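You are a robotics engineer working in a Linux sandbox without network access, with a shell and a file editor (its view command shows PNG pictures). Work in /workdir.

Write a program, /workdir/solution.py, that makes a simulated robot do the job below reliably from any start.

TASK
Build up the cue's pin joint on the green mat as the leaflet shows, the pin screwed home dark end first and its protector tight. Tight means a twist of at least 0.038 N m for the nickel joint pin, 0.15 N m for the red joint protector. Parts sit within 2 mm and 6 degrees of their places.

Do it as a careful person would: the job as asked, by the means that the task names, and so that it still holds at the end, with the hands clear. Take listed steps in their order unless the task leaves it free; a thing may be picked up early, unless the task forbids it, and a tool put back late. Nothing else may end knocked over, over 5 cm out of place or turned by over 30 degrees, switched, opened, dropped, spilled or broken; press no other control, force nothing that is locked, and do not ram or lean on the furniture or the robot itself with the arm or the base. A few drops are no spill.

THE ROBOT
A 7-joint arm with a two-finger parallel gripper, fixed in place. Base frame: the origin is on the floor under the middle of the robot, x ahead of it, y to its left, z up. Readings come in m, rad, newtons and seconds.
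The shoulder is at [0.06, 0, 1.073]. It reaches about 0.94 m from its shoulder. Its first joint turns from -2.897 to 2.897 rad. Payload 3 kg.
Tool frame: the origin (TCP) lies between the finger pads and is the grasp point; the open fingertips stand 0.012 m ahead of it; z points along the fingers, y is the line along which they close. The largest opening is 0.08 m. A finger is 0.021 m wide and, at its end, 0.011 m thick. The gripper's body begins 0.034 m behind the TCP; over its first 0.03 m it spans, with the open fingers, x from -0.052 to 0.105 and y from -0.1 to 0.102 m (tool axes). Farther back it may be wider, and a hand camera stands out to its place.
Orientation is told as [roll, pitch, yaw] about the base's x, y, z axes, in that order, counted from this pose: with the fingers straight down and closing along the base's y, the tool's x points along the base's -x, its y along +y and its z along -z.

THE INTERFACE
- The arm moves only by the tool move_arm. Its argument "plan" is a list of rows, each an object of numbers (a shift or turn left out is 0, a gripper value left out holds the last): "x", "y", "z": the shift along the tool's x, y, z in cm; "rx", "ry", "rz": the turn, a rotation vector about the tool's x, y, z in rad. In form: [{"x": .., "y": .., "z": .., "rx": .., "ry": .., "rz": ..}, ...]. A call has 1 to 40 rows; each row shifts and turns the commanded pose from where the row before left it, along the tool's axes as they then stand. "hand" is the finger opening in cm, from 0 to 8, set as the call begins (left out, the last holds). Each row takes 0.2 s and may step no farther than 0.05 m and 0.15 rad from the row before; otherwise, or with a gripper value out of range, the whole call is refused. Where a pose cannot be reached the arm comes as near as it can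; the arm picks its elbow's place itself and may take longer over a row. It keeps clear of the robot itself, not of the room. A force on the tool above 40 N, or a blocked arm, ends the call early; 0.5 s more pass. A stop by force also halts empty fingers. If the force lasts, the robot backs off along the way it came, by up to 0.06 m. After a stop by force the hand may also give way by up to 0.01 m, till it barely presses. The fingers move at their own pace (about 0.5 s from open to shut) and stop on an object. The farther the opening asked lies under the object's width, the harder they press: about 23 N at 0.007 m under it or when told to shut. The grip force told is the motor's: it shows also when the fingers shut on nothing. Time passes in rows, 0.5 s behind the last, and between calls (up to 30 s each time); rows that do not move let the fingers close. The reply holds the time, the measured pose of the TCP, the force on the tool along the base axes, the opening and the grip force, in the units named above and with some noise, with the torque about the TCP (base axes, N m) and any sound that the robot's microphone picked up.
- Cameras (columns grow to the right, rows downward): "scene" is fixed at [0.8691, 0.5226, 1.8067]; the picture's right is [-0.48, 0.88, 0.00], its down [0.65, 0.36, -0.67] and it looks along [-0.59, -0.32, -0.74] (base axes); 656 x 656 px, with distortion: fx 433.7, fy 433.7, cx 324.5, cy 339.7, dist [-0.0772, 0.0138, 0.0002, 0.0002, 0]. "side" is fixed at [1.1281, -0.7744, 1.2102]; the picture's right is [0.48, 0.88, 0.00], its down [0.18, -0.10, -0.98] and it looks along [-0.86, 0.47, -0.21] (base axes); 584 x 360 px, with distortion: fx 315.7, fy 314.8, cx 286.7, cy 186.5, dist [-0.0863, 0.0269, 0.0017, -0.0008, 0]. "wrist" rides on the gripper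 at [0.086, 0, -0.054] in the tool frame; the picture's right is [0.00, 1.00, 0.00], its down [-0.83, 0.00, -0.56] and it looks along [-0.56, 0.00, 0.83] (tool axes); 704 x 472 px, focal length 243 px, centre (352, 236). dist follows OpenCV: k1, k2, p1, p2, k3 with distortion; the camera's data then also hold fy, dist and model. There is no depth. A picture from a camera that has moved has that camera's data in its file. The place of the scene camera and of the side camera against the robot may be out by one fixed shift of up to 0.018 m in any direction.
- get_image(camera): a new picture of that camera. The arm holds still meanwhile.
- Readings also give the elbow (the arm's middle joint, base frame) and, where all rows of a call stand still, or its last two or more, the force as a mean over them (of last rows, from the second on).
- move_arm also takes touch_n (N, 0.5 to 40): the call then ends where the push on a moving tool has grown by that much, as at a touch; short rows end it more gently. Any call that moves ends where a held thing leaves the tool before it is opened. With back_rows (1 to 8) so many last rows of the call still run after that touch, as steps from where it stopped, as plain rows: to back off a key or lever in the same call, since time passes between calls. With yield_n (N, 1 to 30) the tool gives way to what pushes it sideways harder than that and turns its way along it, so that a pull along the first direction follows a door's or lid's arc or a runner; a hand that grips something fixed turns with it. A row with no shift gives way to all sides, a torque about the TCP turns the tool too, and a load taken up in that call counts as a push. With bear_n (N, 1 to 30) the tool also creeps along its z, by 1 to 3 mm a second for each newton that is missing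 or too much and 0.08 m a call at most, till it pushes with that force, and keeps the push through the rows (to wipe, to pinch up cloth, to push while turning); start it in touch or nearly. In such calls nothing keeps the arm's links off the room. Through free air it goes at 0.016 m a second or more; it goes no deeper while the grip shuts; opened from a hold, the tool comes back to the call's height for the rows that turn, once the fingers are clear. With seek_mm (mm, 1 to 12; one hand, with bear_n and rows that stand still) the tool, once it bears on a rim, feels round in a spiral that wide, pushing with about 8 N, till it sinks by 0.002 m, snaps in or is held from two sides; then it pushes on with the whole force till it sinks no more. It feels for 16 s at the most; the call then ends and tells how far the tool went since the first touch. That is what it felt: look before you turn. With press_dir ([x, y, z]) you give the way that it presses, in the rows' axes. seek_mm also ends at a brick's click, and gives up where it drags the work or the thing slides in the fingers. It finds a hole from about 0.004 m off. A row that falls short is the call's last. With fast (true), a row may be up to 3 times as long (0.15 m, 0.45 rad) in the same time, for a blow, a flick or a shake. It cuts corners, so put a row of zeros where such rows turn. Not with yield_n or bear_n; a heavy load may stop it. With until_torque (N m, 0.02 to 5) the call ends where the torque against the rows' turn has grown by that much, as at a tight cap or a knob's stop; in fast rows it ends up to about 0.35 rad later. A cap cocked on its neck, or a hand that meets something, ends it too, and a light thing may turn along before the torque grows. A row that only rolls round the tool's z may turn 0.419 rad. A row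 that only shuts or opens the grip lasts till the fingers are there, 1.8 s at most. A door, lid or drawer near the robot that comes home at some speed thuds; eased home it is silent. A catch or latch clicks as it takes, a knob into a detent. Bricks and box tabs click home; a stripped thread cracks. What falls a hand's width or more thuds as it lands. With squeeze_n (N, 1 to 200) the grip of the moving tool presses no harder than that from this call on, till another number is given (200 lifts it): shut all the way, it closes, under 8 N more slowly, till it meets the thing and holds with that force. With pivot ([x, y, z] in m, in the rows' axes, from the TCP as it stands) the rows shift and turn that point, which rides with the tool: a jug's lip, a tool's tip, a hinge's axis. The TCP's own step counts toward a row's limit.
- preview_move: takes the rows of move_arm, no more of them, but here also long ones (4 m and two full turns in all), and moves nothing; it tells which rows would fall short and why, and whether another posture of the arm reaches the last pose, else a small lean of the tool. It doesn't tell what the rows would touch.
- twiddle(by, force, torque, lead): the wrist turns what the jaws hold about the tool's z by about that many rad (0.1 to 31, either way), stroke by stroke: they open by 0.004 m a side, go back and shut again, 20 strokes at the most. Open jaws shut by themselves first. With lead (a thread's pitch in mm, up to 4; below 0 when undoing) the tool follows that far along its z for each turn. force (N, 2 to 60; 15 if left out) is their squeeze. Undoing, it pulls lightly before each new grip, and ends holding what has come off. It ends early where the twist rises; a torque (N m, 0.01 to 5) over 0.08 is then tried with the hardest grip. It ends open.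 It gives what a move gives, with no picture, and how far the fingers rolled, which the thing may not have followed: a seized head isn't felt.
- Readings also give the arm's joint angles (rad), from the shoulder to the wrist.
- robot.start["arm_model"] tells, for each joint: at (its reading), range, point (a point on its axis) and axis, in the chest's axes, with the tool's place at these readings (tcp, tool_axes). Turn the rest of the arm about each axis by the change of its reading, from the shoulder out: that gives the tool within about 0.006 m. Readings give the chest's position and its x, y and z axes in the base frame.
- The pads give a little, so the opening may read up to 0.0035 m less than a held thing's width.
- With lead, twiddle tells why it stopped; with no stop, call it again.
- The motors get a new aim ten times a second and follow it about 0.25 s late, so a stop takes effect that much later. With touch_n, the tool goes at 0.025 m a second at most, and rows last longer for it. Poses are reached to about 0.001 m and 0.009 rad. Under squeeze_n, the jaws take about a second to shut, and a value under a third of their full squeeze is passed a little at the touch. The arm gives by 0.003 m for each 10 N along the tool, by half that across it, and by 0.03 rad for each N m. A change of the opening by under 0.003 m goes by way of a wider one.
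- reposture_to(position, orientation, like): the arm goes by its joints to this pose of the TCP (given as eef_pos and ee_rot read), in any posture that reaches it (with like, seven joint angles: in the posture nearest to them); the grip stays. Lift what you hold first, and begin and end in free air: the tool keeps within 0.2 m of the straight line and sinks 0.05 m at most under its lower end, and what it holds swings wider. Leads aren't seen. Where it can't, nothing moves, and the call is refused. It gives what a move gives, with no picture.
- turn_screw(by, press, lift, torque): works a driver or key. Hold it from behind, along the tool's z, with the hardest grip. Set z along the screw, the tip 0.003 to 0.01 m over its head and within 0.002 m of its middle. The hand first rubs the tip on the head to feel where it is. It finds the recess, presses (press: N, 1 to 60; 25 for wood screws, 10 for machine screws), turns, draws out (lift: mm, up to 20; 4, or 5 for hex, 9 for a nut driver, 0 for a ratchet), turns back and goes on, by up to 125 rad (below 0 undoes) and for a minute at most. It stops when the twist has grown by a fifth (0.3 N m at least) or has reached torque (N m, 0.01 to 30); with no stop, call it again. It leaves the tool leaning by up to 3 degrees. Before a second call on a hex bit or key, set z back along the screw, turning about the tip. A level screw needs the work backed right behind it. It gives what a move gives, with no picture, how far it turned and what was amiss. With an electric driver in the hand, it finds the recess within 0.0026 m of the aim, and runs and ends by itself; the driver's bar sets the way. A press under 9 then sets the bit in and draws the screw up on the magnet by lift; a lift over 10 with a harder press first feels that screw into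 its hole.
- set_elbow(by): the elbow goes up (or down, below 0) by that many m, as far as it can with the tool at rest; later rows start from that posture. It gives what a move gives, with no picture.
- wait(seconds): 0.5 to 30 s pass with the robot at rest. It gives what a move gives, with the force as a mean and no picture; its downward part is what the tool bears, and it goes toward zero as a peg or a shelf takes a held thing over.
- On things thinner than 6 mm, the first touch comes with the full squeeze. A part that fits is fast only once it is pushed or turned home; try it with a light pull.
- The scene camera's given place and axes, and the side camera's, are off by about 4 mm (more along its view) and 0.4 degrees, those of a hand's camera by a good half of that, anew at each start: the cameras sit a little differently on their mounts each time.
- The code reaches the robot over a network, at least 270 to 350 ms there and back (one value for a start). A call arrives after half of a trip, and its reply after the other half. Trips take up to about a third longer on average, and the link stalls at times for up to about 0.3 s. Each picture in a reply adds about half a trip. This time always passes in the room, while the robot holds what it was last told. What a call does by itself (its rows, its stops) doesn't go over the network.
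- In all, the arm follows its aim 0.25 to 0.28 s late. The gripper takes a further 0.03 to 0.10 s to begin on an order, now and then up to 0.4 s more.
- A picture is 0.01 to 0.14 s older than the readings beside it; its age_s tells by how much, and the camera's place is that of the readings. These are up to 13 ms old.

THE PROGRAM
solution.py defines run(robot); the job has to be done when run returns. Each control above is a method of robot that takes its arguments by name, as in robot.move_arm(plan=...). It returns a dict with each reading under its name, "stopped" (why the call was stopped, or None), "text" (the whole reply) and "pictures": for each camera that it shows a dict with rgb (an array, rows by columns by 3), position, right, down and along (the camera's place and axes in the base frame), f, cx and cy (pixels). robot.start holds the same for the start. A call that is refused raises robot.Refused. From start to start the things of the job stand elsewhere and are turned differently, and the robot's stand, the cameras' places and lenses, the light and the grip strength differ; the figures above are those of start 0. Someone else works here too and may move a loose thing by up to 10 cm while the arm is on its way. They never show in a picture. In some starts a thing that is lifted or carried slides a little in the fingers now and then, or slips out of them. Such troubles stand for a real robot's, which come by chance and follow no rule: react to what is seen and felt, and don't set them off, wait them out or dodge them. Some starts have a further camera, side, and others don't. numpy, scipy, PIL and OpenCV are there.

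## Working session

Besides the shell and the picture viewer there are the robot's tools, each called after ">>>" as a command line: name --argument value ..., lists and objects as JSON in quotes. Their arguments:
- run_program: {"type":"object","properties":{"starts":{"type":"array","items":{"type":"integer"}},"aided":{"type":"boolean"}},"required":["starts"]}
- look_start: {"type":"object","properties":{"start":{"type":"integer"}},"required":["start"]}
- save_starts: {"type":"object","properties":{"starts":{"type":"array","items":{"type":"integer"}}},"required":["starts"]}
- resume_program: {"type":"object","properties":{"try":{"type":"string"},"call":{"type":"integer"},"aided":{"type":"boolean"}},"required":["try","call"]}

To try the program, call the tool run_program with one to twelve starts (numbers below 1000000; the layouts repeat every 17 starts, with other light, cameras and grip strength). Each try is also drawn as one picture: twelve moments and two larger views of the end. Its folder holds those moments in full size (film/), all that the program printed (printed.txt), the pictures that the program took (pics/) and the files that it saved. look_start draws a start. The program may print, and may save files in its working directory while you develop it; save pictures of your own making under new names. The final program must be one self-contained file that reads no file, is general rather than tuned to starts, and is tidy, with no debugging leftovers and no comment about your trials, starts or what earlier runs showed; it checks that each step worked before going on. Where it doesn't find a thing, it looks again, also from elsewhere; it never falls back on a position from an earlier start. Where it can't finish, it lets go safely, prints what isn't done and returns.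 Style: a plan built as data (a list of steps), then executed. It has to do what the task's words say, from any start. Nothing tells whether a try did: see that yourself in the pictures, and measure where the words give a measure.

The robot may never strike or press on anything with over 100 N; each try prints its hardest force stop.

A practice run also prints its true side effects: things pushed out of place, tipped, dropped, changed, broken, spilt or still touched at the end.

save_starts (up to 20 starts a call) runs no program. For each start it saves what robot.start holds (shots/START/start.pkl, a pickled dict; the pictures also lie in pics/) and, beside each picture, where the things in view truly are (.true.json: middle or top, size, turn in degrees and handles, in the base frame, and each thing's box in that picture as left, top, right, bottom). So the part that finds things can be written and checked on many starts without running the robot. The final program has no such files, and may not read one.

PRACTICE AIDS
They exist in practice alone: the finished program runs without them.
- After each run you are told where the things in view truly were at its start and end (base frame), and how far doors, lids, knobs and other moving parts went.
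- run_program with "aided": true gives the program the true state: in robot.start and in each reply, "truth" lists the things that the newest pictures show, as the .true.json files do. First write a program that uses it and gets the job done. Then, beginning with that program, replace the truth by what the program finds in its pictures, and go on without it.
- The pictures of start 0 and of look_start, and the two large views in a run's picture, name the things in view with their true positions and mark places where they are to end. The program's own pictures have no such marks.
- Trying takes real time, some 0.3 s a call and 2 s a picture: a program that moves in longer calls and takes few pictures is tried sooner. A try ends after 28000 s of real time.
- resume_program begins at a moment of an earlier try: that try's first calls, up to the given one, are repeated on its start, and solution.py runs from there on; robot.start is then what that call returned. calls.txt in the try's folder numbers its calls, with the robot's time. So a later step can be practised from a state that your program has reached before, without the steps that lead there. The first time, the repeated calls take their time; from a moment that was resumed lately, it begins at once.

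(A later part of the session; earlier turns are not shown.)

```bash
cd /workdir && cat src/h_job.py hooks.py build.py dev.py
```

```text
# --------------------------------------------------------------------------
# The job
# --------------------------------------------------------------------------

@dataclass(frozen=True)
class Fit:
    """Heights of a part's foot over the bench: where it meets the cue, where it comes to rest, where it belongs."""
    meets: float
    rests: float
    home: float
    torque: float = 0.0


THREAD_PITCH, THREAD_TRAVEL = 2.54, 10.2 * MM
PIN_HOME = CUE_HEIGHT - PIN.length / 2
FITS = {
    BLACK: Fit(CUE_HEIGHT, SHOULDER_HEIGHT, SHOULDER_HEIGHT),
    PURPLE: Fit(CUE_HEIGHT, SHOULDER_HEIGHT + 4 * MM, SHOULDER_HEIGHT + 4 * MM),
    BRASS: Fit(CUE_HEIGHT, SHOULDER_HEIGHT + 10 * MM, SHOULDER_HEIGHT + 10 * MM),
    COLLAR: Fit(CUE_HEIGHT, SHOULDER_HEIGHT + 14 * MM, SHOULDER_HEIGHT + 14 * MM),
    PIN: Fit(CUE_HEIGHT, PIN_HOME + THREAD_TRAVEL, PIN_HOME, 0.06),
    PROTECTOR: Fit(PIN_HOME + PIN.length, CUE_HEIGHT + 1 * MM + THREAD_TRAVEL, CUE_HEIGHT + 1 * MM, 0.2),
}

# Camera places (x, y, height) and yaws in the station's frame, counted from its y axis.
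SURVEY = [((0.16, 0.0, 0.26), 2.1), ((0.13, -0.25, 0.25), 0.25), ((0.0, -0.17, 0.25), 0.0),
          ((-0.13, -0.25, 0.25), -0.25), ((-0.16, 0.0, 0.26), -2.0)]

# Offsets along and across the camera's view at which a part is offered to the cue.
OFFERS = np.array([(0, 0), (1.7, 0), (-1.7, 0), (0, 1.6), (0, -1.6), (3.3, 0), (-3.3, 0),
                   (1.8, 1.8), (-1.8, -1.8), (1.8, -1.8), (-1.8, 1.8)]) * MM


class Job:
    """The steps of the job, and what they know between them."""

    def __init__(self, robot):
        self.arm = Arm(robot)
        self.start_pictures = robot.start["pictures"]
        self.station = self.bench = self.tone = self.cue = None
        self.candidates = {}
        self.fitted = []
        self.bumps = []
        self.grasp = self.held = None

    # ---- getting about

    def on_cue(self, height):
        return self.cue + height * UP

    def cruise_height(self, pose):
        """A height at which the hand, so turned, and what it holds pass over everything."""
        points = box_corners(hand_boxes(FULL_OPENING, 0.0)).reshape(-1, 3)
        if self.held:
            points = np.concatenate([points, self.held.skin()])
        tallest = max([0.09] + [FITS[shape].rests + shape.length for shape in self.fitted])
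        lean = np.hypot(*pose.axes[:2, 2])
        return self.station.origin[2] + max(tallest + 0.02 - np.min(points @ pose.axes[2]), 0.135 + 0.09 * lean)

    def drawn_in(self, pose, far_edge):
        """A pose moved, if need be, over the mat and well into the arm's reach."""
        place = self.station.to_world(np.clip(self.station.to_local(pose.origin),
                                              (-0.15, -0.2, 0), (0.15, far_edge, 1)))
        ray = (place - SHOULDER) * [1, 1, 0]
        return Frame(place - unit(ray) * max(0.0, np.linalg.norm(ray) - 0.76), pose.axes)

    def way_to(self, goal):
        """Poses that lead up and across to above a goal, turning only over the middle of the mat."""
        ends = self.arm.aim, goal
        height = max(map(self.cruise_height, ends))
        way = [pose.at_height(max(height, pose.origin[2])) for pose in ends]
        if np.linalg.norm(rotation_between(ends[0].axes, goal.axes)) > 0.3:
            leaning = min(-pose.axes[2, 2] for pose in ends) < 0.9
            way[1:1] = [self.drawn_in(pose, -0.11 if leaning else 0.0) for pose in way]
        return way

    def reachable(self, goal):
        return self.arm.can_reach(*self.way_to(goal), goal)

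    def travel(self, goal):
        self.arm.go(*self.way_to(goal))
        self.approach(goal)

    def approach(self, goal):
        """Go straight to a pose, gently, with nothing to be touched on the way."""
        if np.linalg.norm(goal.origin - self.arm.aim.origin) > 2 * MM and self.arm.feel_toward(goal, 4, 5 * MM):
            self.note_bump()

    def note_bump(self):
        for side in (-1, 1):
            tip = self.arm.pose.to_world([0, side * (self.arm.opening / 2 + 6 * MM), TIP])
            self.bumps.append(Thing(BUMP, tip, UP))
        raise Trouble("the hand met something on its way down")

    def rise(self):
        aim = self.arm.aim
        self.arm.go(aim.at_height(max(self.cruise_height(aim), aim.origin[2])), step=0.012)

    def room_about(self, place, shape, with_cue):
        things = self.bench.others(shape) + self.bumps
        if with_cue:
            things.append(Thing(CUE, self.on_cue(CUE.length / 2), UP))
            things += [self.as_fitted(fitted, FITS[fitted].home) for fitted in self.fitted]
        return Room(self.bench, things, place)

    def as_fitted(self, shape, foot_height):
        return Thing(shape, self.on_cue(foot_height + shape.length / 2), UP)

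    # ---- looking

    def look(self):
        view, hand = self.arm.look()
        if self.tone is not None:
            view.balance(self.tone)
        return view, hand

    def look_from(self, camera, yaw):
        axes = hand_axes(yaw)
        pose = self.drawn_in(Frame(camera - axes @ self.arm.mount.origin, axes), 0.0)
        self.arm.go(*self.way_to(pose))
        return self.look()[0]

    def look_round(self, point, turns):
        """Close views of a point on the bench from several sides."""
        above = np.append(point[:2], self.station.origin[2] + 0.19)
        yaws = bearing_of(point) + np.array(turns)
        return [self.look_from(above - 0.11 * heading(yaw), yaw) for yaw in yaws]

    def find_work_place(self):
        """Find the mat and the clamp from high up, first where the start's pictures show the mat."""
        start = self.arm.pose
        height = start.origin[2] - 0.3
        guesses = [rough_mat(View(picture), height) for picture in self.start_pictures.values()]
        targets = [guess[0] for guess in guesses if guess][:1]
        targets += [SHOULDER * [1, 1, 0] + 0.55 * heading(bearing_of(start.origin) + swing) + (height + 0.12) * UP
                    for swing in (0.0, 0.8, 1.6, 0.8, 0.0, -0.8, -1.6)]
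        for _ in range(10):
            if not targets:
                break
            target = targets.pop(0)
            yaw = bearing_of(target)
            over = Frame(target - 0.09 * heading(yaw), hand_axes(yaw)).at_height(max(start.origin[2], target[2] + 0.33))
            pictures = []
            for side in (-0.07, 0.0, 0.07):
                self.arm.go(over.shifted(side * over.axes[:, 1]))
                pictures.append(self.arm.shoot())
            views = [View(picture) for picture in pictures]
            rough = rough_mat(views[1], height)
            self.station = rough and find_station(views, *rough)
            if self.station:
                return self.arm.calibrate(pictures)
            if rough and np.linalg.norm(rough[0] - target) > 0.05:
                targets.insert(0, rough[0])
        raise Trouble("the green mat with the clamp is not to be seen")

    def survey(self):
        """Look over the mat from five sides and find the board and the loose parts."""
        self.arm.set_fingers(FULL_OPENING)
        self.tone = None
        views = [self.look_from(self.station.to_world(camera), self.station.yaw + np.pi / 2 + yaw)
                 for camera, yaw in SURVEY]
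        if self.cue is None:
            self.station = refine_station(views, self.station, 2 * MM)
        self.tone = mat_tone(views, self.station)
        for view in views:
            view.balance(self.tone)
        board = find_board(views[1:] + views[:1], self.station)
        if board is None:
            raise Trouble("the parts board is not to be seen")
        self.bench = Bench(self.station, board)
        round_places = self.bench.round_places(views, 12)
        self.candidates = {}
        for shape in (PROTECTOR, COLLAR, PURPLE, BRASS, BLACK, PIN):
            if shape not in self.fitted:
                self.candidates[shape] = self.bench.candidates(views, shape, round_places)
                self.bench.parts.update({shape: thing for thing in self.candidates[shape][:1]})
        if self.cue is None:
            self.cue = find_cue(views + self.look_round(self.station.origin, (-0.6, 0.4, 1.4)), self.station)

    def inspect(self, shape):
        """Look closely at what the survey took for a part, and return the part."""
        if shape not in self.candidates:
            self.survey()
        candidates = self.candidates.pop(shape)
        best = max(map(self.bench.rating, candidates), default=0.0)
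        for thing in candidates:
            if self.bench.rating(thing) < max(best - 0.1, 0.3):
                break
            views = self.look_round(thing.centre, (-0.5, 1.1) if tilt_of(thing.axis) < 0.01 else (-1.5, 0.5, 2.5))
            thing = self.bench.settle(views, thing)
            if self.bench.rating(thing) > (FOUND_SCORE if shape is PIN else SURE_SCORE):
                turned = foot_darkness(views, thing) < 0 if thing.lying and shape in SCREWED else thing.axis[2] < 0
                self.bench.parts[shape] = replace(thing, axis=-thing.axis if turned else thing.axis)
                return self.bench.parts[shape]
        raise Trouble(f"the {shape.name} is not to be seen")

    # ---- handling

    def holds(self, shape):
        return abs(self.arm.opening - (2 * shape.radius - 1.2 * MM)) < 2.5 * MM

    def pick(self, shape):
        thing = self.inspect(shape)
        room = self.room_about(thing.centre, shape, with_cue=True)
        grasp = room.best(grasps_for(thing, self.bench), 2 * shape.radius - 2 * MM, self.reachable)
        self.arm.set_fingers(grasp.opening)
        self.travel(grasp.pose.shifted(0.03 * UP))
        seen = refit([self.look()[0]], thing, [2 * MM, 2 * MM, 0, 0, 0])
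        if seen.score < FOUND_SCORE - 0.05:
            raise Trouble(f"the {shape.name} is no longer where it was")
        pose = grasp.pose.shifted(seen.centre - thing.centre)
        self.arm.go(pose.at_height(self.arm.aim.origin[2]))
        self.approach(pose.shifted(4 * MM * grasp.low * UP))
        if grasp.low and self.arm.feel_toward(pose.shifted(-4 * MM * UP), 2, 1.5 * MM):
            self.arm.go(self.arm.aim.shifted(0.5 * MM * UP))
        self.arm.set_fingers(0.0)
        if not self.holds(shape):
            self.arm.set_fingers(grasp.opening)
            raise Trouble(f"the fingers did not get the {shape.name}")
        self.grasp, self.held = replace(grasp, pose=self.arm.aim), centred(seen.within(pose))
        self.draw_from_under(seen)
        self.rise()
        del self.bench.parts[shape]

    def draw_from_under(self, thing):
        """Slide a held part clear of any other that rests on it."""
        for other in self.bench.others(thing.shape):
            offset = other.centre - thing.centre
            overlap = thing.shape.radius + other.shape.radius - np.hypot(*offset[:2])
            if overlap > 1 * MM and offset[2] > 2 * MM:
                self.arm.feel_toward(self.arm.aim.shifted(-unit(offset * [1, 1, 0]) * (overlap + 4 * MM)), 4, 1 * MM)

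    def measure_held(self):
        """See how the held part sits in the fingers, its axis being upright."""
        shape = self.held.shape
        view, hand = self.look()
        along = max(0.7 * MM, shape.length / 15)
        seen = refit([view], self.held.out_of(hand), [1.5 * MM, 1.5 * MM, along, 0.06, 0.06])
        if not self.holds(shape):
            raise Trouble(f"the {shape.name} has slipped out")
        if seen.score > FOUND_SCORE - 0.05:
            self.held = centred(seen.within(hand))

    def foot_height(self):
        return self.held.out_of(self.arm.pose).foot[2] - self.cue[2]

    def sink(self, force, rests, yield_n):
        """Let the held part go down under a light push for as long as it will."""
        while True:
            before = self.foot_height()
            self.arm.press(force, 10, yield_n=yield_n)
            if not self.holds(self.held.shape):
                raise Trouble(f"the {self.held.shape.name} has slipped out")
            if self.foot_height() > before - 1.5 * MM or self.foot_height() < rests + 1 * MM:
                return

    def offer(self, yaw, offset):
        """Offer the held part to the cue at an offset; tells whether it went on."""
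        fit = FITS[self.held.shape]
        aside = turn(yaw * UP) @ np.append(offset, 0.0)
        pose = upright_pose(self.held, yaw, self.on_cue(fit.meets) + aside)
        self.arm.go(pose.shifted(6 * MM * UP), step=0.008)
        if self.arm.feel_toward(pose.shifted(-7 * MM * UP), 1.5, 1.5 * MM):
            self.sink(2, fit.rests, 1)
        if self.foot_height() > fit.meets - 5 * MM and not self.held.shape.thin:
            self.arm.press(6, 5, seek_mm=4)
        if self.foot_height() < fit.meets - 5 * MM:
            return True
        self.arm.go(self.arm.aim.shifted(8 * MM * UP), step=0.004)
        return False

    def put_on(self, shape):
        """Take a part and let it down on the cue as far as it goes without turning."""
        fit = FITS[shape]
        self.pick(shape)
        seat, opening = self.on_cue(fit.rests), 2 * shape.radius + 10 * MM
        poses = [upright_pose(self.held, yaw, seat) for yaw in self.station.yaw + np.arange(24) * np.pi / 12]
        room = self.room_about(seat, shape, with_cue=False)
        yaw = room.best([Grasp(pose, opening, cost=awkwardness(pose)) for pose in poses], 0.0, self.reachable).pose.yaw
        self.travel(upright_pose(self.held, yaw, self.on_cue(fit.meets + 0.03)))
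        for number, offset in enumerate(OFFERS if shape.thin else OFFERS[[0, 0, 5, 6]]):
            if number in (0, 1, 5):
                self.measure_held()
            if self.offer(yaw, offset):
                break
        else:
            raise Trouble(f"the {shape.name} does not go on")
        for force in (4, 8):
            if self.foot_height() > fit.rests + 2 * MM:
                self.sink(force, fit.rests, 1.5)
        if self.foot_height() > fit.rests + 6 * MM:
            raise Trouble(f"the {shape.name} sticks")
        self.arm.set_fingers(opening)
        self.grasp = self.held = None
        self.fitted.append(shape)
        self.rise()
        self.check_height(shape, fit.rests)

    def check_height(self, shape, height):
        views = self.look_round(self.cue, (-0.2, 0.9))
        seen = refit(views, self.as_fitted(shape, height), [0.5 * MM, 0.5 * MM, 3 * MM, 0, 0])
        return seen

    def take_hold(self, shape, foot_height):
        """Grip a part on the cue from above, letting it centre the hand."""
        spot = self.on_cue(foot_height + shape.length / 2 + (28 * MM if shape is PIN else 2 * MM))
        pose = Frame(spot, hand_axes(bearing_of(spot) + YAW_MIDDLE))
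        self.arm.set_fingers(2 * shape.radius + 16 * MM)
        self.travel(pose)
        self.arm.call("move_arm", plan=[{}] * 10, hand=0, yield_n=1.5)
        if not self.holds(shape):
            raise Trouble(f"the fingers did not get the {shape.name}")

    def screw_home(self, shape):
        fit = FITS[shape]
        self.take_hold(shape, fit.rests)
        for _ in range(3):
            if self.arm.call("twiddle", by=15, force=15, torque=fit.torque, lead=THREAD_PITCH):
                break
        self.rise()
        self.check_height(shape, fit.home)

    def tighten(self, shape):
        fit = FITS[shape]
        self.take_hold(shape, fit.home)
        stopped = self.arm.call("move_arm", plan=[{"rz": 0.02}] * 40, until_torque=fit.torque)
        self.arm.set_fingers(2 * shape.radius + 16 * MM)
        self.rise()
        if "torque" not in (stopped or ""):
            raise Trouble(f"the {shape.name} does not take the twist")

    def withdraw(self):
        clear = self.drawn_in(self.arm.aim, -0.12)
        self.arm.go(*self.way_to(clear.at_height(self.station.origin[2] + 0.25)))

    def let_go(self):
        """Put a held part back where it was taken and lift the empty hand."""
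        self.candidates = {}
        if self.station is None:
            return
        if self.held and self.holds(self.held.shape):
            self.rise()
            self.arm.go(*self.way_to(self.grasp.pose))
            self.arm.feel_toward(self.grasp.pose, 3, 4 * MM)
        if self.held or self.arm.opening < 0.03:
            self.arm.set_fingers(self.grasp.opening if self.held else self.arm.opening + 10 * MM)
        self.grasp = self.held = None
        self.rise()


PLAN = [
    ("find the green mat", Job.find_work_place),
    ("find the parts", Job.survey),
    ("put on the black joint ring", Job.put_on, BLACK),
    ("put on the purple stitch ring", Job.put_on, PURPLE),
    ("put on the brass joint ring", Job.put_on, BRASS),
    ("put on the cream collar", Job.put_on, COLLAR),
    ("put in the pin, dark end first", Job.put_on, PIN),
    ("screw the pin home", Job.screw_home, PIN),
    ("tighten the pin", Job.tighten, PIN),
    ("put on the protector", Job.put_on, PROTECTOR),
    ("screw the protector home", Job.screw_home, PROTECTOR),
    ("tighten the protector", Job.tighten, PROTECTOR),
    ("take the hand away", Job.withdraw),
]
ATTEMPTS = 5


def attempt(robot, label, action, *arguments):
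    """Run an action; tells whether it worked."""
    try:
        action(*arguments)
    except (Trouble, robot.Refused) as trouble:
        print(f"{label}: {trouble}")
        return False
    return True


def run(robot):
    job = Job(robot)
    for number, (label, action, *arguments) in enumerate(PLAN):
        for _ in range(ATTEMPTS):
            if attempt(robot, label, action, job, *arguments):
                break
            any(attempt(robot, "let go", job.let_go) for _ in range(3))
        else:
            print("Not done: " + "; ".join(step[0] for step in PLAN[number:]))
            return
    print("The pin joint is built.")


# ======================= DEV LOGGING (not part of the final program) =======================
import time as _time, os as _os, pickle as _pickle
_LOG=open('log.txt','w'); _T={}; _J={}
np.set_printoptions(precision=1,suppress=True,linewidth=250)
def log(*a): print(*a,file=_LOG,flush=True)
_print=print
def print(*a,**k):
    _print(*a,**k)
    if 'file' not in k: _print('!!',*a,file=_LOG,flush=True)
def _short(r):
    f=lambda v,k=1:' '.join('%.1f'%(x*k) for x in v)
    ex=[x[:150] for x in r['text'].split('\n') if not x.startswith(('joint','elbow','chest','stops so','time_s','eef_pos','ee_rot','ft_force','mean force','torque:','grip_width','grasp_force'))]
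    ex=' | '.join(ex).replace('the force on the tool changed by as much as was asked','TOUCH').split('; the commanded')[0]
    return 't%.0f p %s r %s F %s M %.2f w %.1f g %.0f %s'%(r['time_s'],f(r['eef_pos'],1000),' '.join('%.2f'%x for x in r['ee_rot']),f(r.get('mean force',r['ft_force'])),r['torque'][2],r['grip_width']*1000,r['grasp_force'],ex)
class _Robot:
    def __init__(s,r): s.r=r; s.start=r.start; s.Refused=r.Refused; s.n=0; s.k=0
    def __getattr__(s,name):
        def f(**kw):
            s.n+=1; r=getattr(s.r,name)(**kw)
            for t in r.get('truth',[]) if name=='get_image' else []: _T[t['name']]=t
            if name=='preview_move':
                if 'would fall short' in r: log('    #%d preview short'%s.n,str(r['would fall short'])[:150])
            elif name=='get_image': s.k+=1
            else: log('    #%d'%s.n,name.replace('move_arm','mv%d'%len(kw.get('plan',[]))),*['%s=%.3g'%(k,v) for k,v in kw.items() if k not in('plan','press_dir')],_short(r))
            return r
        return f
def _desc(t):
    s='%s %s tilt %.0f sc %.2f'%(t.shape.name.split()[0],t.centre*1000,np.degrees(tilt_of(t.axis)),t.score)
    if t.shape.name in _T: s+=' err %s ttilt %s'%((t.centre-_T[t.shape.name]['centre'])*1000,_T[t.shape.name].get('tilt'))
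    return s
def _wrap(cls,name,after=None,before=None):
    f=getattr(cls,name) if cls else globals()[name]
    def g(*a,**k):
        if before: before(*a,**k)
        r=f(*a,**k)
        if after: after(r,*a,**k)
        return r
    setattr(cls,name,g) if cls else globals().__setitem__(name,g)
def _sv(r,j):
    log('SURVEY pic',j.arm.robot.k,'station',j.station.origin*1000,'cue',j.cue*1000,'board',j.station.to_local(j.bench.board.origin)*1000,'mount',j.arm.mount.origin*1000)
    for sh,c in j.candidates.items(): log('  ',_desc(c[0]) if c else sh.name+' NONE',['%.2f'%j.bench.rating(x) for x in c])
def _look(r,a):
    _J['n']=_J.get('n',0)+1; v,h=r
    with open('views.pkl','ab') as f: _pickle.dump((a.robot.k,a.robot.n,v.camera.origin,v.camera.axes,h.origin,h.axes,a.opening,getattr(_J['job'],'tone',None)),f)
_wrap(Job,'survey',_sv); _wrap(Arm,'look',_look); _wrap(Job,'__init__',lambda r,j,_:_J.__setitem__('job',j))
_wrap(Bench,'settle',lambda r,b,views,t: len(views)<5 and log('  CLOSE pic',_J['job'].arm.robot.k,_desc(r),'rating %.2f'%b.rating(r)))
_wrap(None,'foot_darkness',lambda r,*a:log('  DARK %.2f'%r))
_wrap(None,'refit',lambda r,views,t,*a,**k: len(views)==1 and log('  ONE pic',_J['job'].arm.robot.k,_desc(r),'moved',(r.centre-t.centre)*1000))
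_wrap(Room,'best',lambda g,R,gs,closed,*a:log('  POSE',g.pose.origin*1000,'yaw %.2f lean %.0f w %.0f low %d cost %.1f room %.1f'%(wrist_yaw(g.pose)-bearing_of(g.pose.origin),np.degrees(np.arcsin(-g.pose.axes[2,0])),g.opening*1000,g.low,g.cost*1000,R.clearance(g.pose,g.opening,closed)*1000)))
_held=lambda r,j,*a:log('  HELD',j.held.centre*1000,'pitch %.1f'%np.degrees(np.arctan2(-j.held.axis[0],-j.held.axis[2])))
_wrap(Job,'measure_held',_held); _wrap(Job,'pick',_held)
_wrap(Job,'offer',lambda r,j,yaw,o:log('  OFFER',j.held.shape.name.split()[0],o*1000,r,'foot %.1f'%(j.foot_height()*1000),(j.held.out_of(j.arm.pose).foot-j.cue)[:2]*1000))
_wrap(Job,'sink',lambda r,j,f,rests,y:log('  SINK %s over rest %.1f'%(f,(j.foot_height()-rests)*1000)))
_wrap(Job,'check_height',lambda r,j,sh,h:r is not None and log('  CHECK pic',j.arm.robot.k,_desc(r),'off',(r.foot-j.on_cue(h))*1000))
_wrap(None,'attempt',before=lambda rb,label,*a:log('STEP',label,'real %.0f cpu %.0f'%(_time.time()-_t0,_time.process_time())))
_run=run; _t0=_time.time()
def run(robot):
    try: _run(_Robot(robot))
    except Exception:
        import traceback; log(traceback.format_exc()); raise
    log('END real %.0f cpu %.0f'%(_time.time()-_t0,_time.process_time()))
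import glob,sys
t=''.join(open(f).read().rstrip('\n')+'\n\n\n' for f in sorted(glob.glob('/workdir/src/*.py'))).rstrip('\n')+'\n'
if 'final' not in sys.argv:
    t+=open('/workdir/hooks.py').read()
    for f in sys.argv[1:]: t+=open(f).read()
open('/workdir/solution.py','w').write(t); compile(t,'s','exec'); print(t.count('\n'),'lines')
import sys,glob,pickle,time; sys.path.insert(0,'/workdir')
for _f in sorted(glob.glob('/workdir/src/*.py')): exec(compile(open(_f).read(),_f,'exec'))
np.set_printoptions(precision=2,suppress=True,linewidth=200)
from geo import data
from mont import mont
NAMES={'black':'black joint ring','purple':'purple stitch ring','brass':'brass joint ring','cream':'cream joint collar','red':'red joint protector','nickel':'nickel joint pin'}
def rot_of(rpy): return Rotation.from_euler('xyz',rpy).as_matrix()@FINGERS_DOWN
def draw(view,pts,centre=None,half=40,scale=5,colour=(0,0,255),gamma=0.8):
    px=view.project(pts); c=np.round(px.mean(0) if centre is None else view.project(centre)).astype(int)
    im=cv2.getRectSubPix((255*(np.clip(view.rgb,0,255)/255)**gamma).astype(np.uint8)[...,::-1].copy(),(2*half+1,2*half+1),(float(c[0]),float(c[1])))
    im=cv2.resize(im,None,fx=scale,fy=scale,interpolation=cv2.INTER_CUBIC)
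    for p,ok in zip((px-c+half+0.5)*scale-0.5,view.sees(px)): cv2.circle(im,tuple(np.round(p*8).astype(int).tolist()),8,colour if ok else (255,0,255),-1,cv2.LINE_AA,3)
    return im
def views_of(s,dz=1.0,dx=0.0):
    d=data(s); o,ax,r=pickle.load(open('/workdir/mount.pkl','rb'))[s]; m=Frame(o,ax)
    true=Frame(o+r[:3]*MM+[dx*MM,0,dz*MM],turn(r[3]*MM*ax[:,2])@ax); V={}
    for k,p in d['pics'].items():
        v=View(p); a=v.camera.compose(m.inverse()); b=Frame(p['eef_pos'],rot_of(p['ee_rot']))
        t=Frame((a.origin+b.origin)/2,a.axes); v.camera=t.compose(true); v.tool=t; v.clear[296:,:300]=0; v.clear[296:,400:]=0; v.clear[440:]=0; V[k]=v
    Y=d['Y']-np.pi/2; c=np.array(d['truth']['blue chalk box']['centre']); c[2]=0.74
    d['stub']=level_frame(c+turn(Y*UP)@[0.25,0.125,0],Y)
    return d,V
```

```bash
cd /workdir && cat src/d_scene.py src/e_parts.py
```

```text
# --------------------------------------------------------------------------
# The work place. Its frame lies on the bench under the cue, y away from the robot.
# --------------------------------------------------------------------------

@dataclass(frozen=True)
class Block:
    """A box that stands on the bench, about its frame's y offset."""
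    half_x: float
    half_y: float
    height: float
    y: float = 0.0

    def edges(self, spacing, grown=0.0):
        """The outline of the top."""
        x, y = self.half_x + grown, self.half_y + grown
        corners = np.array([(-x, -y, 0), (x, -y, 0), (x, y, 0), (-x, y, 0)]) + (0, self.y, self.height)
        return straight_edges(np.stack([corners, np.roll(corners, 1, 0)], 1), spacing)

    def bands(self, spacing, offsets):
        return np.concatenate([self.edges(spacing, offset)[0] for offset in offsets])

    def top_points(self, spacing):
        x, y = np.meshgrid(*[np.linspace(-half, half, int(2 * half / spacing) + 2) for half in (self.half_x, self.half_y)])
        return np.column_stack([x.ravel(), y.ravel() + self.y, np.full(x.size, self.height)])

    def covers(self, points, margin=0.0):
        return ((np.abs(points[..., 0]) < self.half_x + margin)
                & (np.abs(points[..., 1] - self.y) < self.half_y + margin))


MAT = Block(181.6 * MM, 189.6 * MM, 0.0, -53.4 * MM)
CLAMP = Block(52.3 * MM, 30.2 * MM, 27.3 * MM)
BOARD = Block(162 * MM, 32 * MM, 10 * MM)
PEG_PLACES = np.array([-135, -81, -27, 27, 81, 135]) * MM
HOLDER_PLACE = 81 * MM
SHOULDER_HEIGHT = 52 * MM
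CUE_HEIGHT = 82 * MM
BAND_OFFSETS = np.array([3, 9, 20]) * MM


def rough_mat(view, height):
    """Middle and heading (up to a quarter turn) of the green mat in one picture, or None."""
    step = 4 * MM
    x, y = np.meshgrid(*[np.arange(-1.2, 1.2, step)] * 2)
    green, seen = view.read(view.green, np.stack([x, y, np.full_like(x, height)], -1))
    mask = cv2.morphologyEx(((green > 0.5) & seen).astype(np.uint8), cv2.MORPH_OPEN, np.ones((2, 2)))
    _, labels, stats, _ = cv2.connectedComponentsWithStats(mask)
    mask[stats[labels, cv2.CC_STAT_AREA] * step ** 2 < 0.004] = 0
    mask = cv2.morphologyEx(mask, cv2.MORPH_CLOSE, np.ones((21, 21)))
    outlines = cv2.findContours(mask, cv2.RETR_EXTERNAL, cv2.CHAIN_APPROX_SIMPLE)[0]
    for outline in sorted(outlines, key=cv2.contourArea, reverse=True):
        middle, sides, degrees = cv2.minAreaRect(outline)
        if min(sides) * step < MAT.half_x:
            continue
        scale = (MAT.half_x + MAT.half_y) / (np.mean(sides) * step)
        point = np.append(np.array(middle) * step - 1.2, height)
        point = view.camera.origin + scale * (point - view.camera.origin)
        square = max(sides) < 1.5 * min(sides) and cv2.contourArea(outline) > 0.5 * np.prod(sides)
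        if square and 0.6 < scale < 1.5 and np.hypot(*point[:2]) < 1.0:
            return point, np.radians(degrees)
    return None


def find_station(views, middle, yaw):
    """Pose of the work place from the outlines of the mat and the clamp, or None."""
    green = np.concatenate([MAT.bands(0.05, -BAND_OFFSETS), CLAMP.bands(0.02, BAND_OFFSETS + 4 * MM)])
    other = np.concatenate([MAT.bands(0.05, BAND_OFFSETS), CLAMP.bands(0.02, -BAND_OFFSETS)])

    def score(poses):
        region = placed(green, poses), placed(other, poses)
        return contrast(views, lambda view: view.green, lambda view: region)

    turns = yaw + np.arange(4) * np.pi / 2
    tries = [search(score, np.append(middle - MAT.y * heading(angle + np.pi / 2), angle), [0.02, 0.02, 0.02, 0.04])
             for angle in turns]
    pose, best = max(tries, key=lambda found: found[1])
    return refine_station(views, level_frame(pose[:3], pose[3]), 3 * MM) if best > 0.5 else None


def refine_station(views, station, spread):
    edges = [np.concatenate(both) for both in zip(MAT.edges(0.015), CLAMP.edges(0.005))]
    pose, _ = fit_edges(views, lambda poses, view: placed_edges(edges, poses),
                        np.append(station.origin, station.yaw), [spread] * 3 + [3 * spread])
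    return level_frame(pose[:3], pose[3])


def find_cue(views, station):
    """The point on the bench under the cue's axis, from the outline of its tenon."""
    middle = (CUE_HEIGHT - TENON.length / 2) * UP

    def edges_at(centres, view):
        return tube_edges(TENON, centres, np.tile(UP, (len(centres), 1)), view.camera.origin)

    centre, _ = fit_edges(views, edges_at, station.origin + middle, [1.5 * MM, 1.5 * MM, 0.5 * MM])
    return np.append(centre[:2], (centre[2] - middle[2] + station.origin[2]) / 2)


def mat_tone(views, station):
    points = station.to_world(MAT.bands(0.01, [-0.03, -0.06, -0.09]))
    samples = []
    for view in views:
        green, seen = view.read(view.green, points)
        samples.append(view.read(view.tone, points)[0][seen & (green > 0.9)])
    return np.median(np.concatenate(samples), 0)


def find_board(views, station):
    """Pose of the parts board, or None."""
    wood, other = BOARD.bands(0.03, -BAND_OFFSETS[:2]), BOARD.bands(0.03, BAND_OFFSETS[:2] + 3 * MM)

    def score(poses):
        region = placed(wood, poses), placed(other, poses)
        return contrast(views[:3], lambda view: view.like(WOOD), lambda view: region)

    x, y, yaw = np.meshgrid(np.arange(-0.15, 0.151, 0.03), np.arange(-0.27, 0.1, 0.012), np.arange(-0.6, 0.61, 0.1))
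    poses = np.column_stack([station.to_world(np.column_stack([x.flat, y.flat, 0 * x.ravel()])),
                             station.yaw + yaw.ravel()])
    pose, best = search(score, poses[np.argmax(score(poses))], [0.02, 0.02, 1e-6, 0.04])
    if best < 0.25:
        return None
    edges = BOARD.edges(0.008)
    pose, _ = fit_edges(views, lambda poses, view: placed_edges(edges, poses), pose, [3 * MM, 3 * MM, 1e-6, 0.01])
    return level_frame(pose[:3], pose[3])


# --------------------------------------------------------------------------
# Finding the parts
# --------------------------------------------------------------------------

FOUND_SCORE, SURE_SCORE = 0.38, 0.48


def colour_score(views, colour, shape, centres, axes):
    """How well tubes of a shape show the colour of a (possibly other) shape."""
    return np.maximum(0, contrast(views, lambda view: view.like(colour),
                                  lambda view: tube_region(shape, centres, axes, view.camera.origin)))


def match_score(views, shape, centres, axes, blur=0):
    """How well tubes suit the views, in outline and in colour."""
    outline = edge_score(views, lambda view: tube_edges(shape, centres, axes, view.camera.origin), blur)
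    return outline + 0.2 * np.sqrt(colour_score(views, shape, shape, centres, axes))


def scored(views, shape, centre, axis):
    """A thing with its match score, lowered where the colour is rather that of another ring."""
    pose = shape, centre[None], axis[None]
    own = colour_score(views, shape, *pose)[0]
    rival = max(colour_score(views, colour, *pose)[0] for colour in (BLACK, PURPLE, BRASS, shape)) if shape.thin else own
    return Thing(shape, centre, axis, match_score(views, *pose)[0] - 0.25 * (rival - own) / (rival + 0.02))


def refit(views, thing, spread, blurs=(1.0, 0)):
    """The thing at its best match nearby; spread is that of x, y, z and the two ways of tipping."""
    change, spread = np.zeros(5), np.maximum(spread, 1e-9)
    for stage, blur in enumerate(blurs):
        def score(changes):
            return (match_score(views, thing.shape, *varied(thing, changes), blur)
                    - 0.003 * np.sum((changes / spread) ** 2, -1))
        change, _ = search(score, change, spread * 0.4 ** stage, rounds=7, count=96)
    centres, axes = varied(thing, change[None])
    return scored(views, thing.shape, centres[0], axes[0])


def foot_darkness(views, thing):
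    """How much darker the foot end is than the other: the protector's bore, the pin's dark end."""
    darkness = []
    for way in (-thing.axis, thing.axis):
        end = thing.centre + way * thing.shape.length / 2
        if thing.shape is PIN:
            points, facing_views = end - np.outer(np.linspace(4, 16, 7) * MM, way), views
        else:
            points = end + 2 * MM * np.concatenate([across(way), np.negative(across(way))])
            facing_views = [view for view in views if unit(view.camera.origin - end) @ way > 0.2]
        readings = [view.read(view.tone, points) for view in facing_views]
        values = [tone[0] for tones_read, seen in readings for tone in tones_read[seen]]
        darkness.append(-np.median(values) if values else np.nan)
    return darkness[0] - darkness[1]


def ring_response(views, points, step):
    """For a level grid of points: how clearly a circle of the rings' size shows about each."""
    x, y = step * np.mgrid[-10:11, -10:11][::-1]
    radius = np.hypot(x, y) + 1e-9
    band = np.exp(-0.5 * ((radius - BRASS.radius + 1 * MM) / (1.5 * MM)) ** 2) / radius ** 2
    kernels = band * (x * x - y * y), band * 2 * x * y
    total = 0.0
    for view in views:
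        tone, seen = view.read(view.tone, points)
        xx, yy, xy = np.moveaxis(grain(tone) * seen[..., None], -1, 0)
        total = total + cv2.filter2D(xx - yy, -1, kernels[0]) + cv2.filter2D(2 * xy, -1, kernels[1])
    return total / len(views) / np.sum(band * radius ** 2)


class Bench:
    """What is known of the work place: the station, the parts board and the loose parts."""

    STEP = 1.5 * MM
    GRID = np.stack(np.meshgrid(np.arange(-0.30, 0.30, STEP), np.arange(-0.27, 0.12, STEP), [0.0]), -1)[:, :, 0]

    def __init__(self, station, board):
        self.station, self.board = station, board
        self.parts = {}

    def others(self, shape):
        return [thing for thing in self.parts.values() if thing.shape is not shape]

    def floor(self, points):
        """Height of the surface under points."""
        on_board = BOARD.covers(self.board.to_local(points))
        on_clamp = CLAMP.covers(self.station.to_local(points))
        return self.station.origin[2] + BOARD.height * on_board + CLAMP.height * on_clamp

    def grounded(self, shape, centres, axes):
        """Centres raised or lowered until the tubes touch the surface under their lowest point."""
        upright = np.abs(axes[..., 2:])
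        downhill = unit(axes * axes[..., 2:] - UP) * (upright < 0.999)
        heights = self.floor(centres + shape.radius * downhill * upright) + resting_height(shape, axes)
        return centres * [1, 1, 0] + UP * heights[..., None]

    def rating(self, thing):
        """A thing's score, less something for a pose in which it would hardly rest."""
        tilt = tilt_of(thing.axis)
        gap = abs(thing.centre - self.grounded(thing.shape, thing.centre, thing.axis))[2]
        propped = BOARD.covers(self.board.to_local(thing.centre), 15 * MM) or any(
            np.linalg.norm(thing.centre - other.centre) < 26 * MM for other in self.others(thing.shape))
        if thing.lying:
            doubt = 0.2 if thing.shape.thin else 0.0 if tilt > 1.56 else 0.03
        else:
            doubt = 0.0 if tilt < 0.01 else 0.03 if propped else 0.2
        return thing.score - doubt - 20 * max(0.0, gap - 3 * MM)

    def settle(self, views, thing):
        """Fit a thing freely, and again as standing or lying level if it nearly does."""
        fits = [refit(views, thing, [2.5 * MM, 2.5 * MM, 2 * MM, 0.15, 0.15])]
        centre, tilt = fits[0].centre, tilt_of(fits[0].axis)
        if not 0.3 < tilt < 1.3:
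            axis = unit(fits[0].axis * [1, 1, 0]) if tilt > 1 else UP
            level = Thing(thing.shape, self.grounded(thing.shape, centre, axis), axis)
            fits.append(refit(views, level, [2 * MM, 2 * MM, 0, 0.08 * (tilt > 1), 0]))
        return max(fits, key=self.rating)

    def peaks(self, response, count):
        """The places on the bench where a response on the grid is highest."""
        places = []
        for _ in range(count):
            place = self.GRID[np.unravel_index(np.argmax(response), response.shape)]
            places.append(self.station.to_world(place))
            response = np.where(np.linalg.norm(self.GRID - place, axis=-1) < 0.018, -np.inf, response)
        return places

    def coloured_places(self, views, shape, count):
        """Places about the mat where the shape's colour gathers in all the views."""
        distance = self.STEP * np.hypot(*np.mgrid[-13:14, -13:14])
        inside = (distance < shape.radius + 1 * MM) & (distance > shape.bore - 3 * MM)
        outside = distance > shape.radius + 5 * MM
        responses = []
        for height in np.array([4, 9, 14, 20]) * MM:
            points = self.station.to_world(self.GRID + height * UP)
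            values, seen = np.array([view.read(view.like(shape), points) for view in views]).swapaxes(0, 1)
            agreed = (np.sum(np.sqrt(values) * seen, 0) / (seen.sum(0) + 0.5)) ** 2
            within, around = (cv2.filter2D(agreed, -1, mask / mask.sum()) for mask in (inside, outside))
            responses.append((within - around) / (around + 0.03))
        return self.peaks(np.max(responses, 0), count)

    def round_places(self, views, count):
        """Places about the mat where something round and flat lies, whatever its colour."""
        points = self.station.to_world(self.GRID)
        points[..., 2] = self.floor(points) + 3 * MM
        return self.peaks(ring_response(views, points, self.STEP), count)

    def likely_pose(self, views, shape, place, tilts):
        """The best pose of a shape near a place, at one of the given tilts."""
        count, step = (1, 1.5) if max(tilts) == 0 else (8, 3) if max(tilts) < 1 else (15, 3)
        shifts = np.mgrid[-6:6.1:step, -6:6.1:step, 0:1].reshape(3, -1).T * MM
        axes = [np.cos(tilt) * UP + np.sin(tilt) * heading(self.board.yaw + 2 * np.pi * k / count)
                for tilt in tilts for k in range(count)]
        centres, axes = np.tile(place + shifts, (len(axes), 1)), np.repeat(axes, len(shifts), 0)
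        centres = self.grounded(shape, centres, axes)
        best = np.argmax(match_score(views, shape, centres, axes, blur=0.6))
        return scored(views, shape, centres[best], axes[best])

    def candidates(self, views, shape, round_places):
        """Matches for a shape that are none of the other known parts, the best first."""
        def ranked(things):
            free = [thing for thing in things
                    if all(np.linalg.norm(thing.centre - other.centre) > 9 * MM for other in self.others(shape))]
            return sorted(free, key=self.rating, reverse=True)

        if shape is PIN:
            holder = self.board.to_world([HOLDER_PLACE, 0, BOARD.height + PIN.length / 2])
            standing = refit(views, Thing(PIN, holder, UP), [1.5 * MM, 1.5 * MM, 0, 0, 0])
            if standing.score > FOUND_SCORE:
                return [standing]
        ways = [[0.0], [0.5, 0.8]] + [[np.pi / 2]] * (not shape.thin)
        poses = [self.likely_pose(views, shape, place, tilts)
                 for place in self.coloured_places(views, shape, 6) for tilts in ways]
        poses += [self.likely_pose(views, shape, place, [0.0]) for place in round_places if shape.thin]
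        return ranked(self.settle(views, pose) for pose in ranked(poses)[:4])
```

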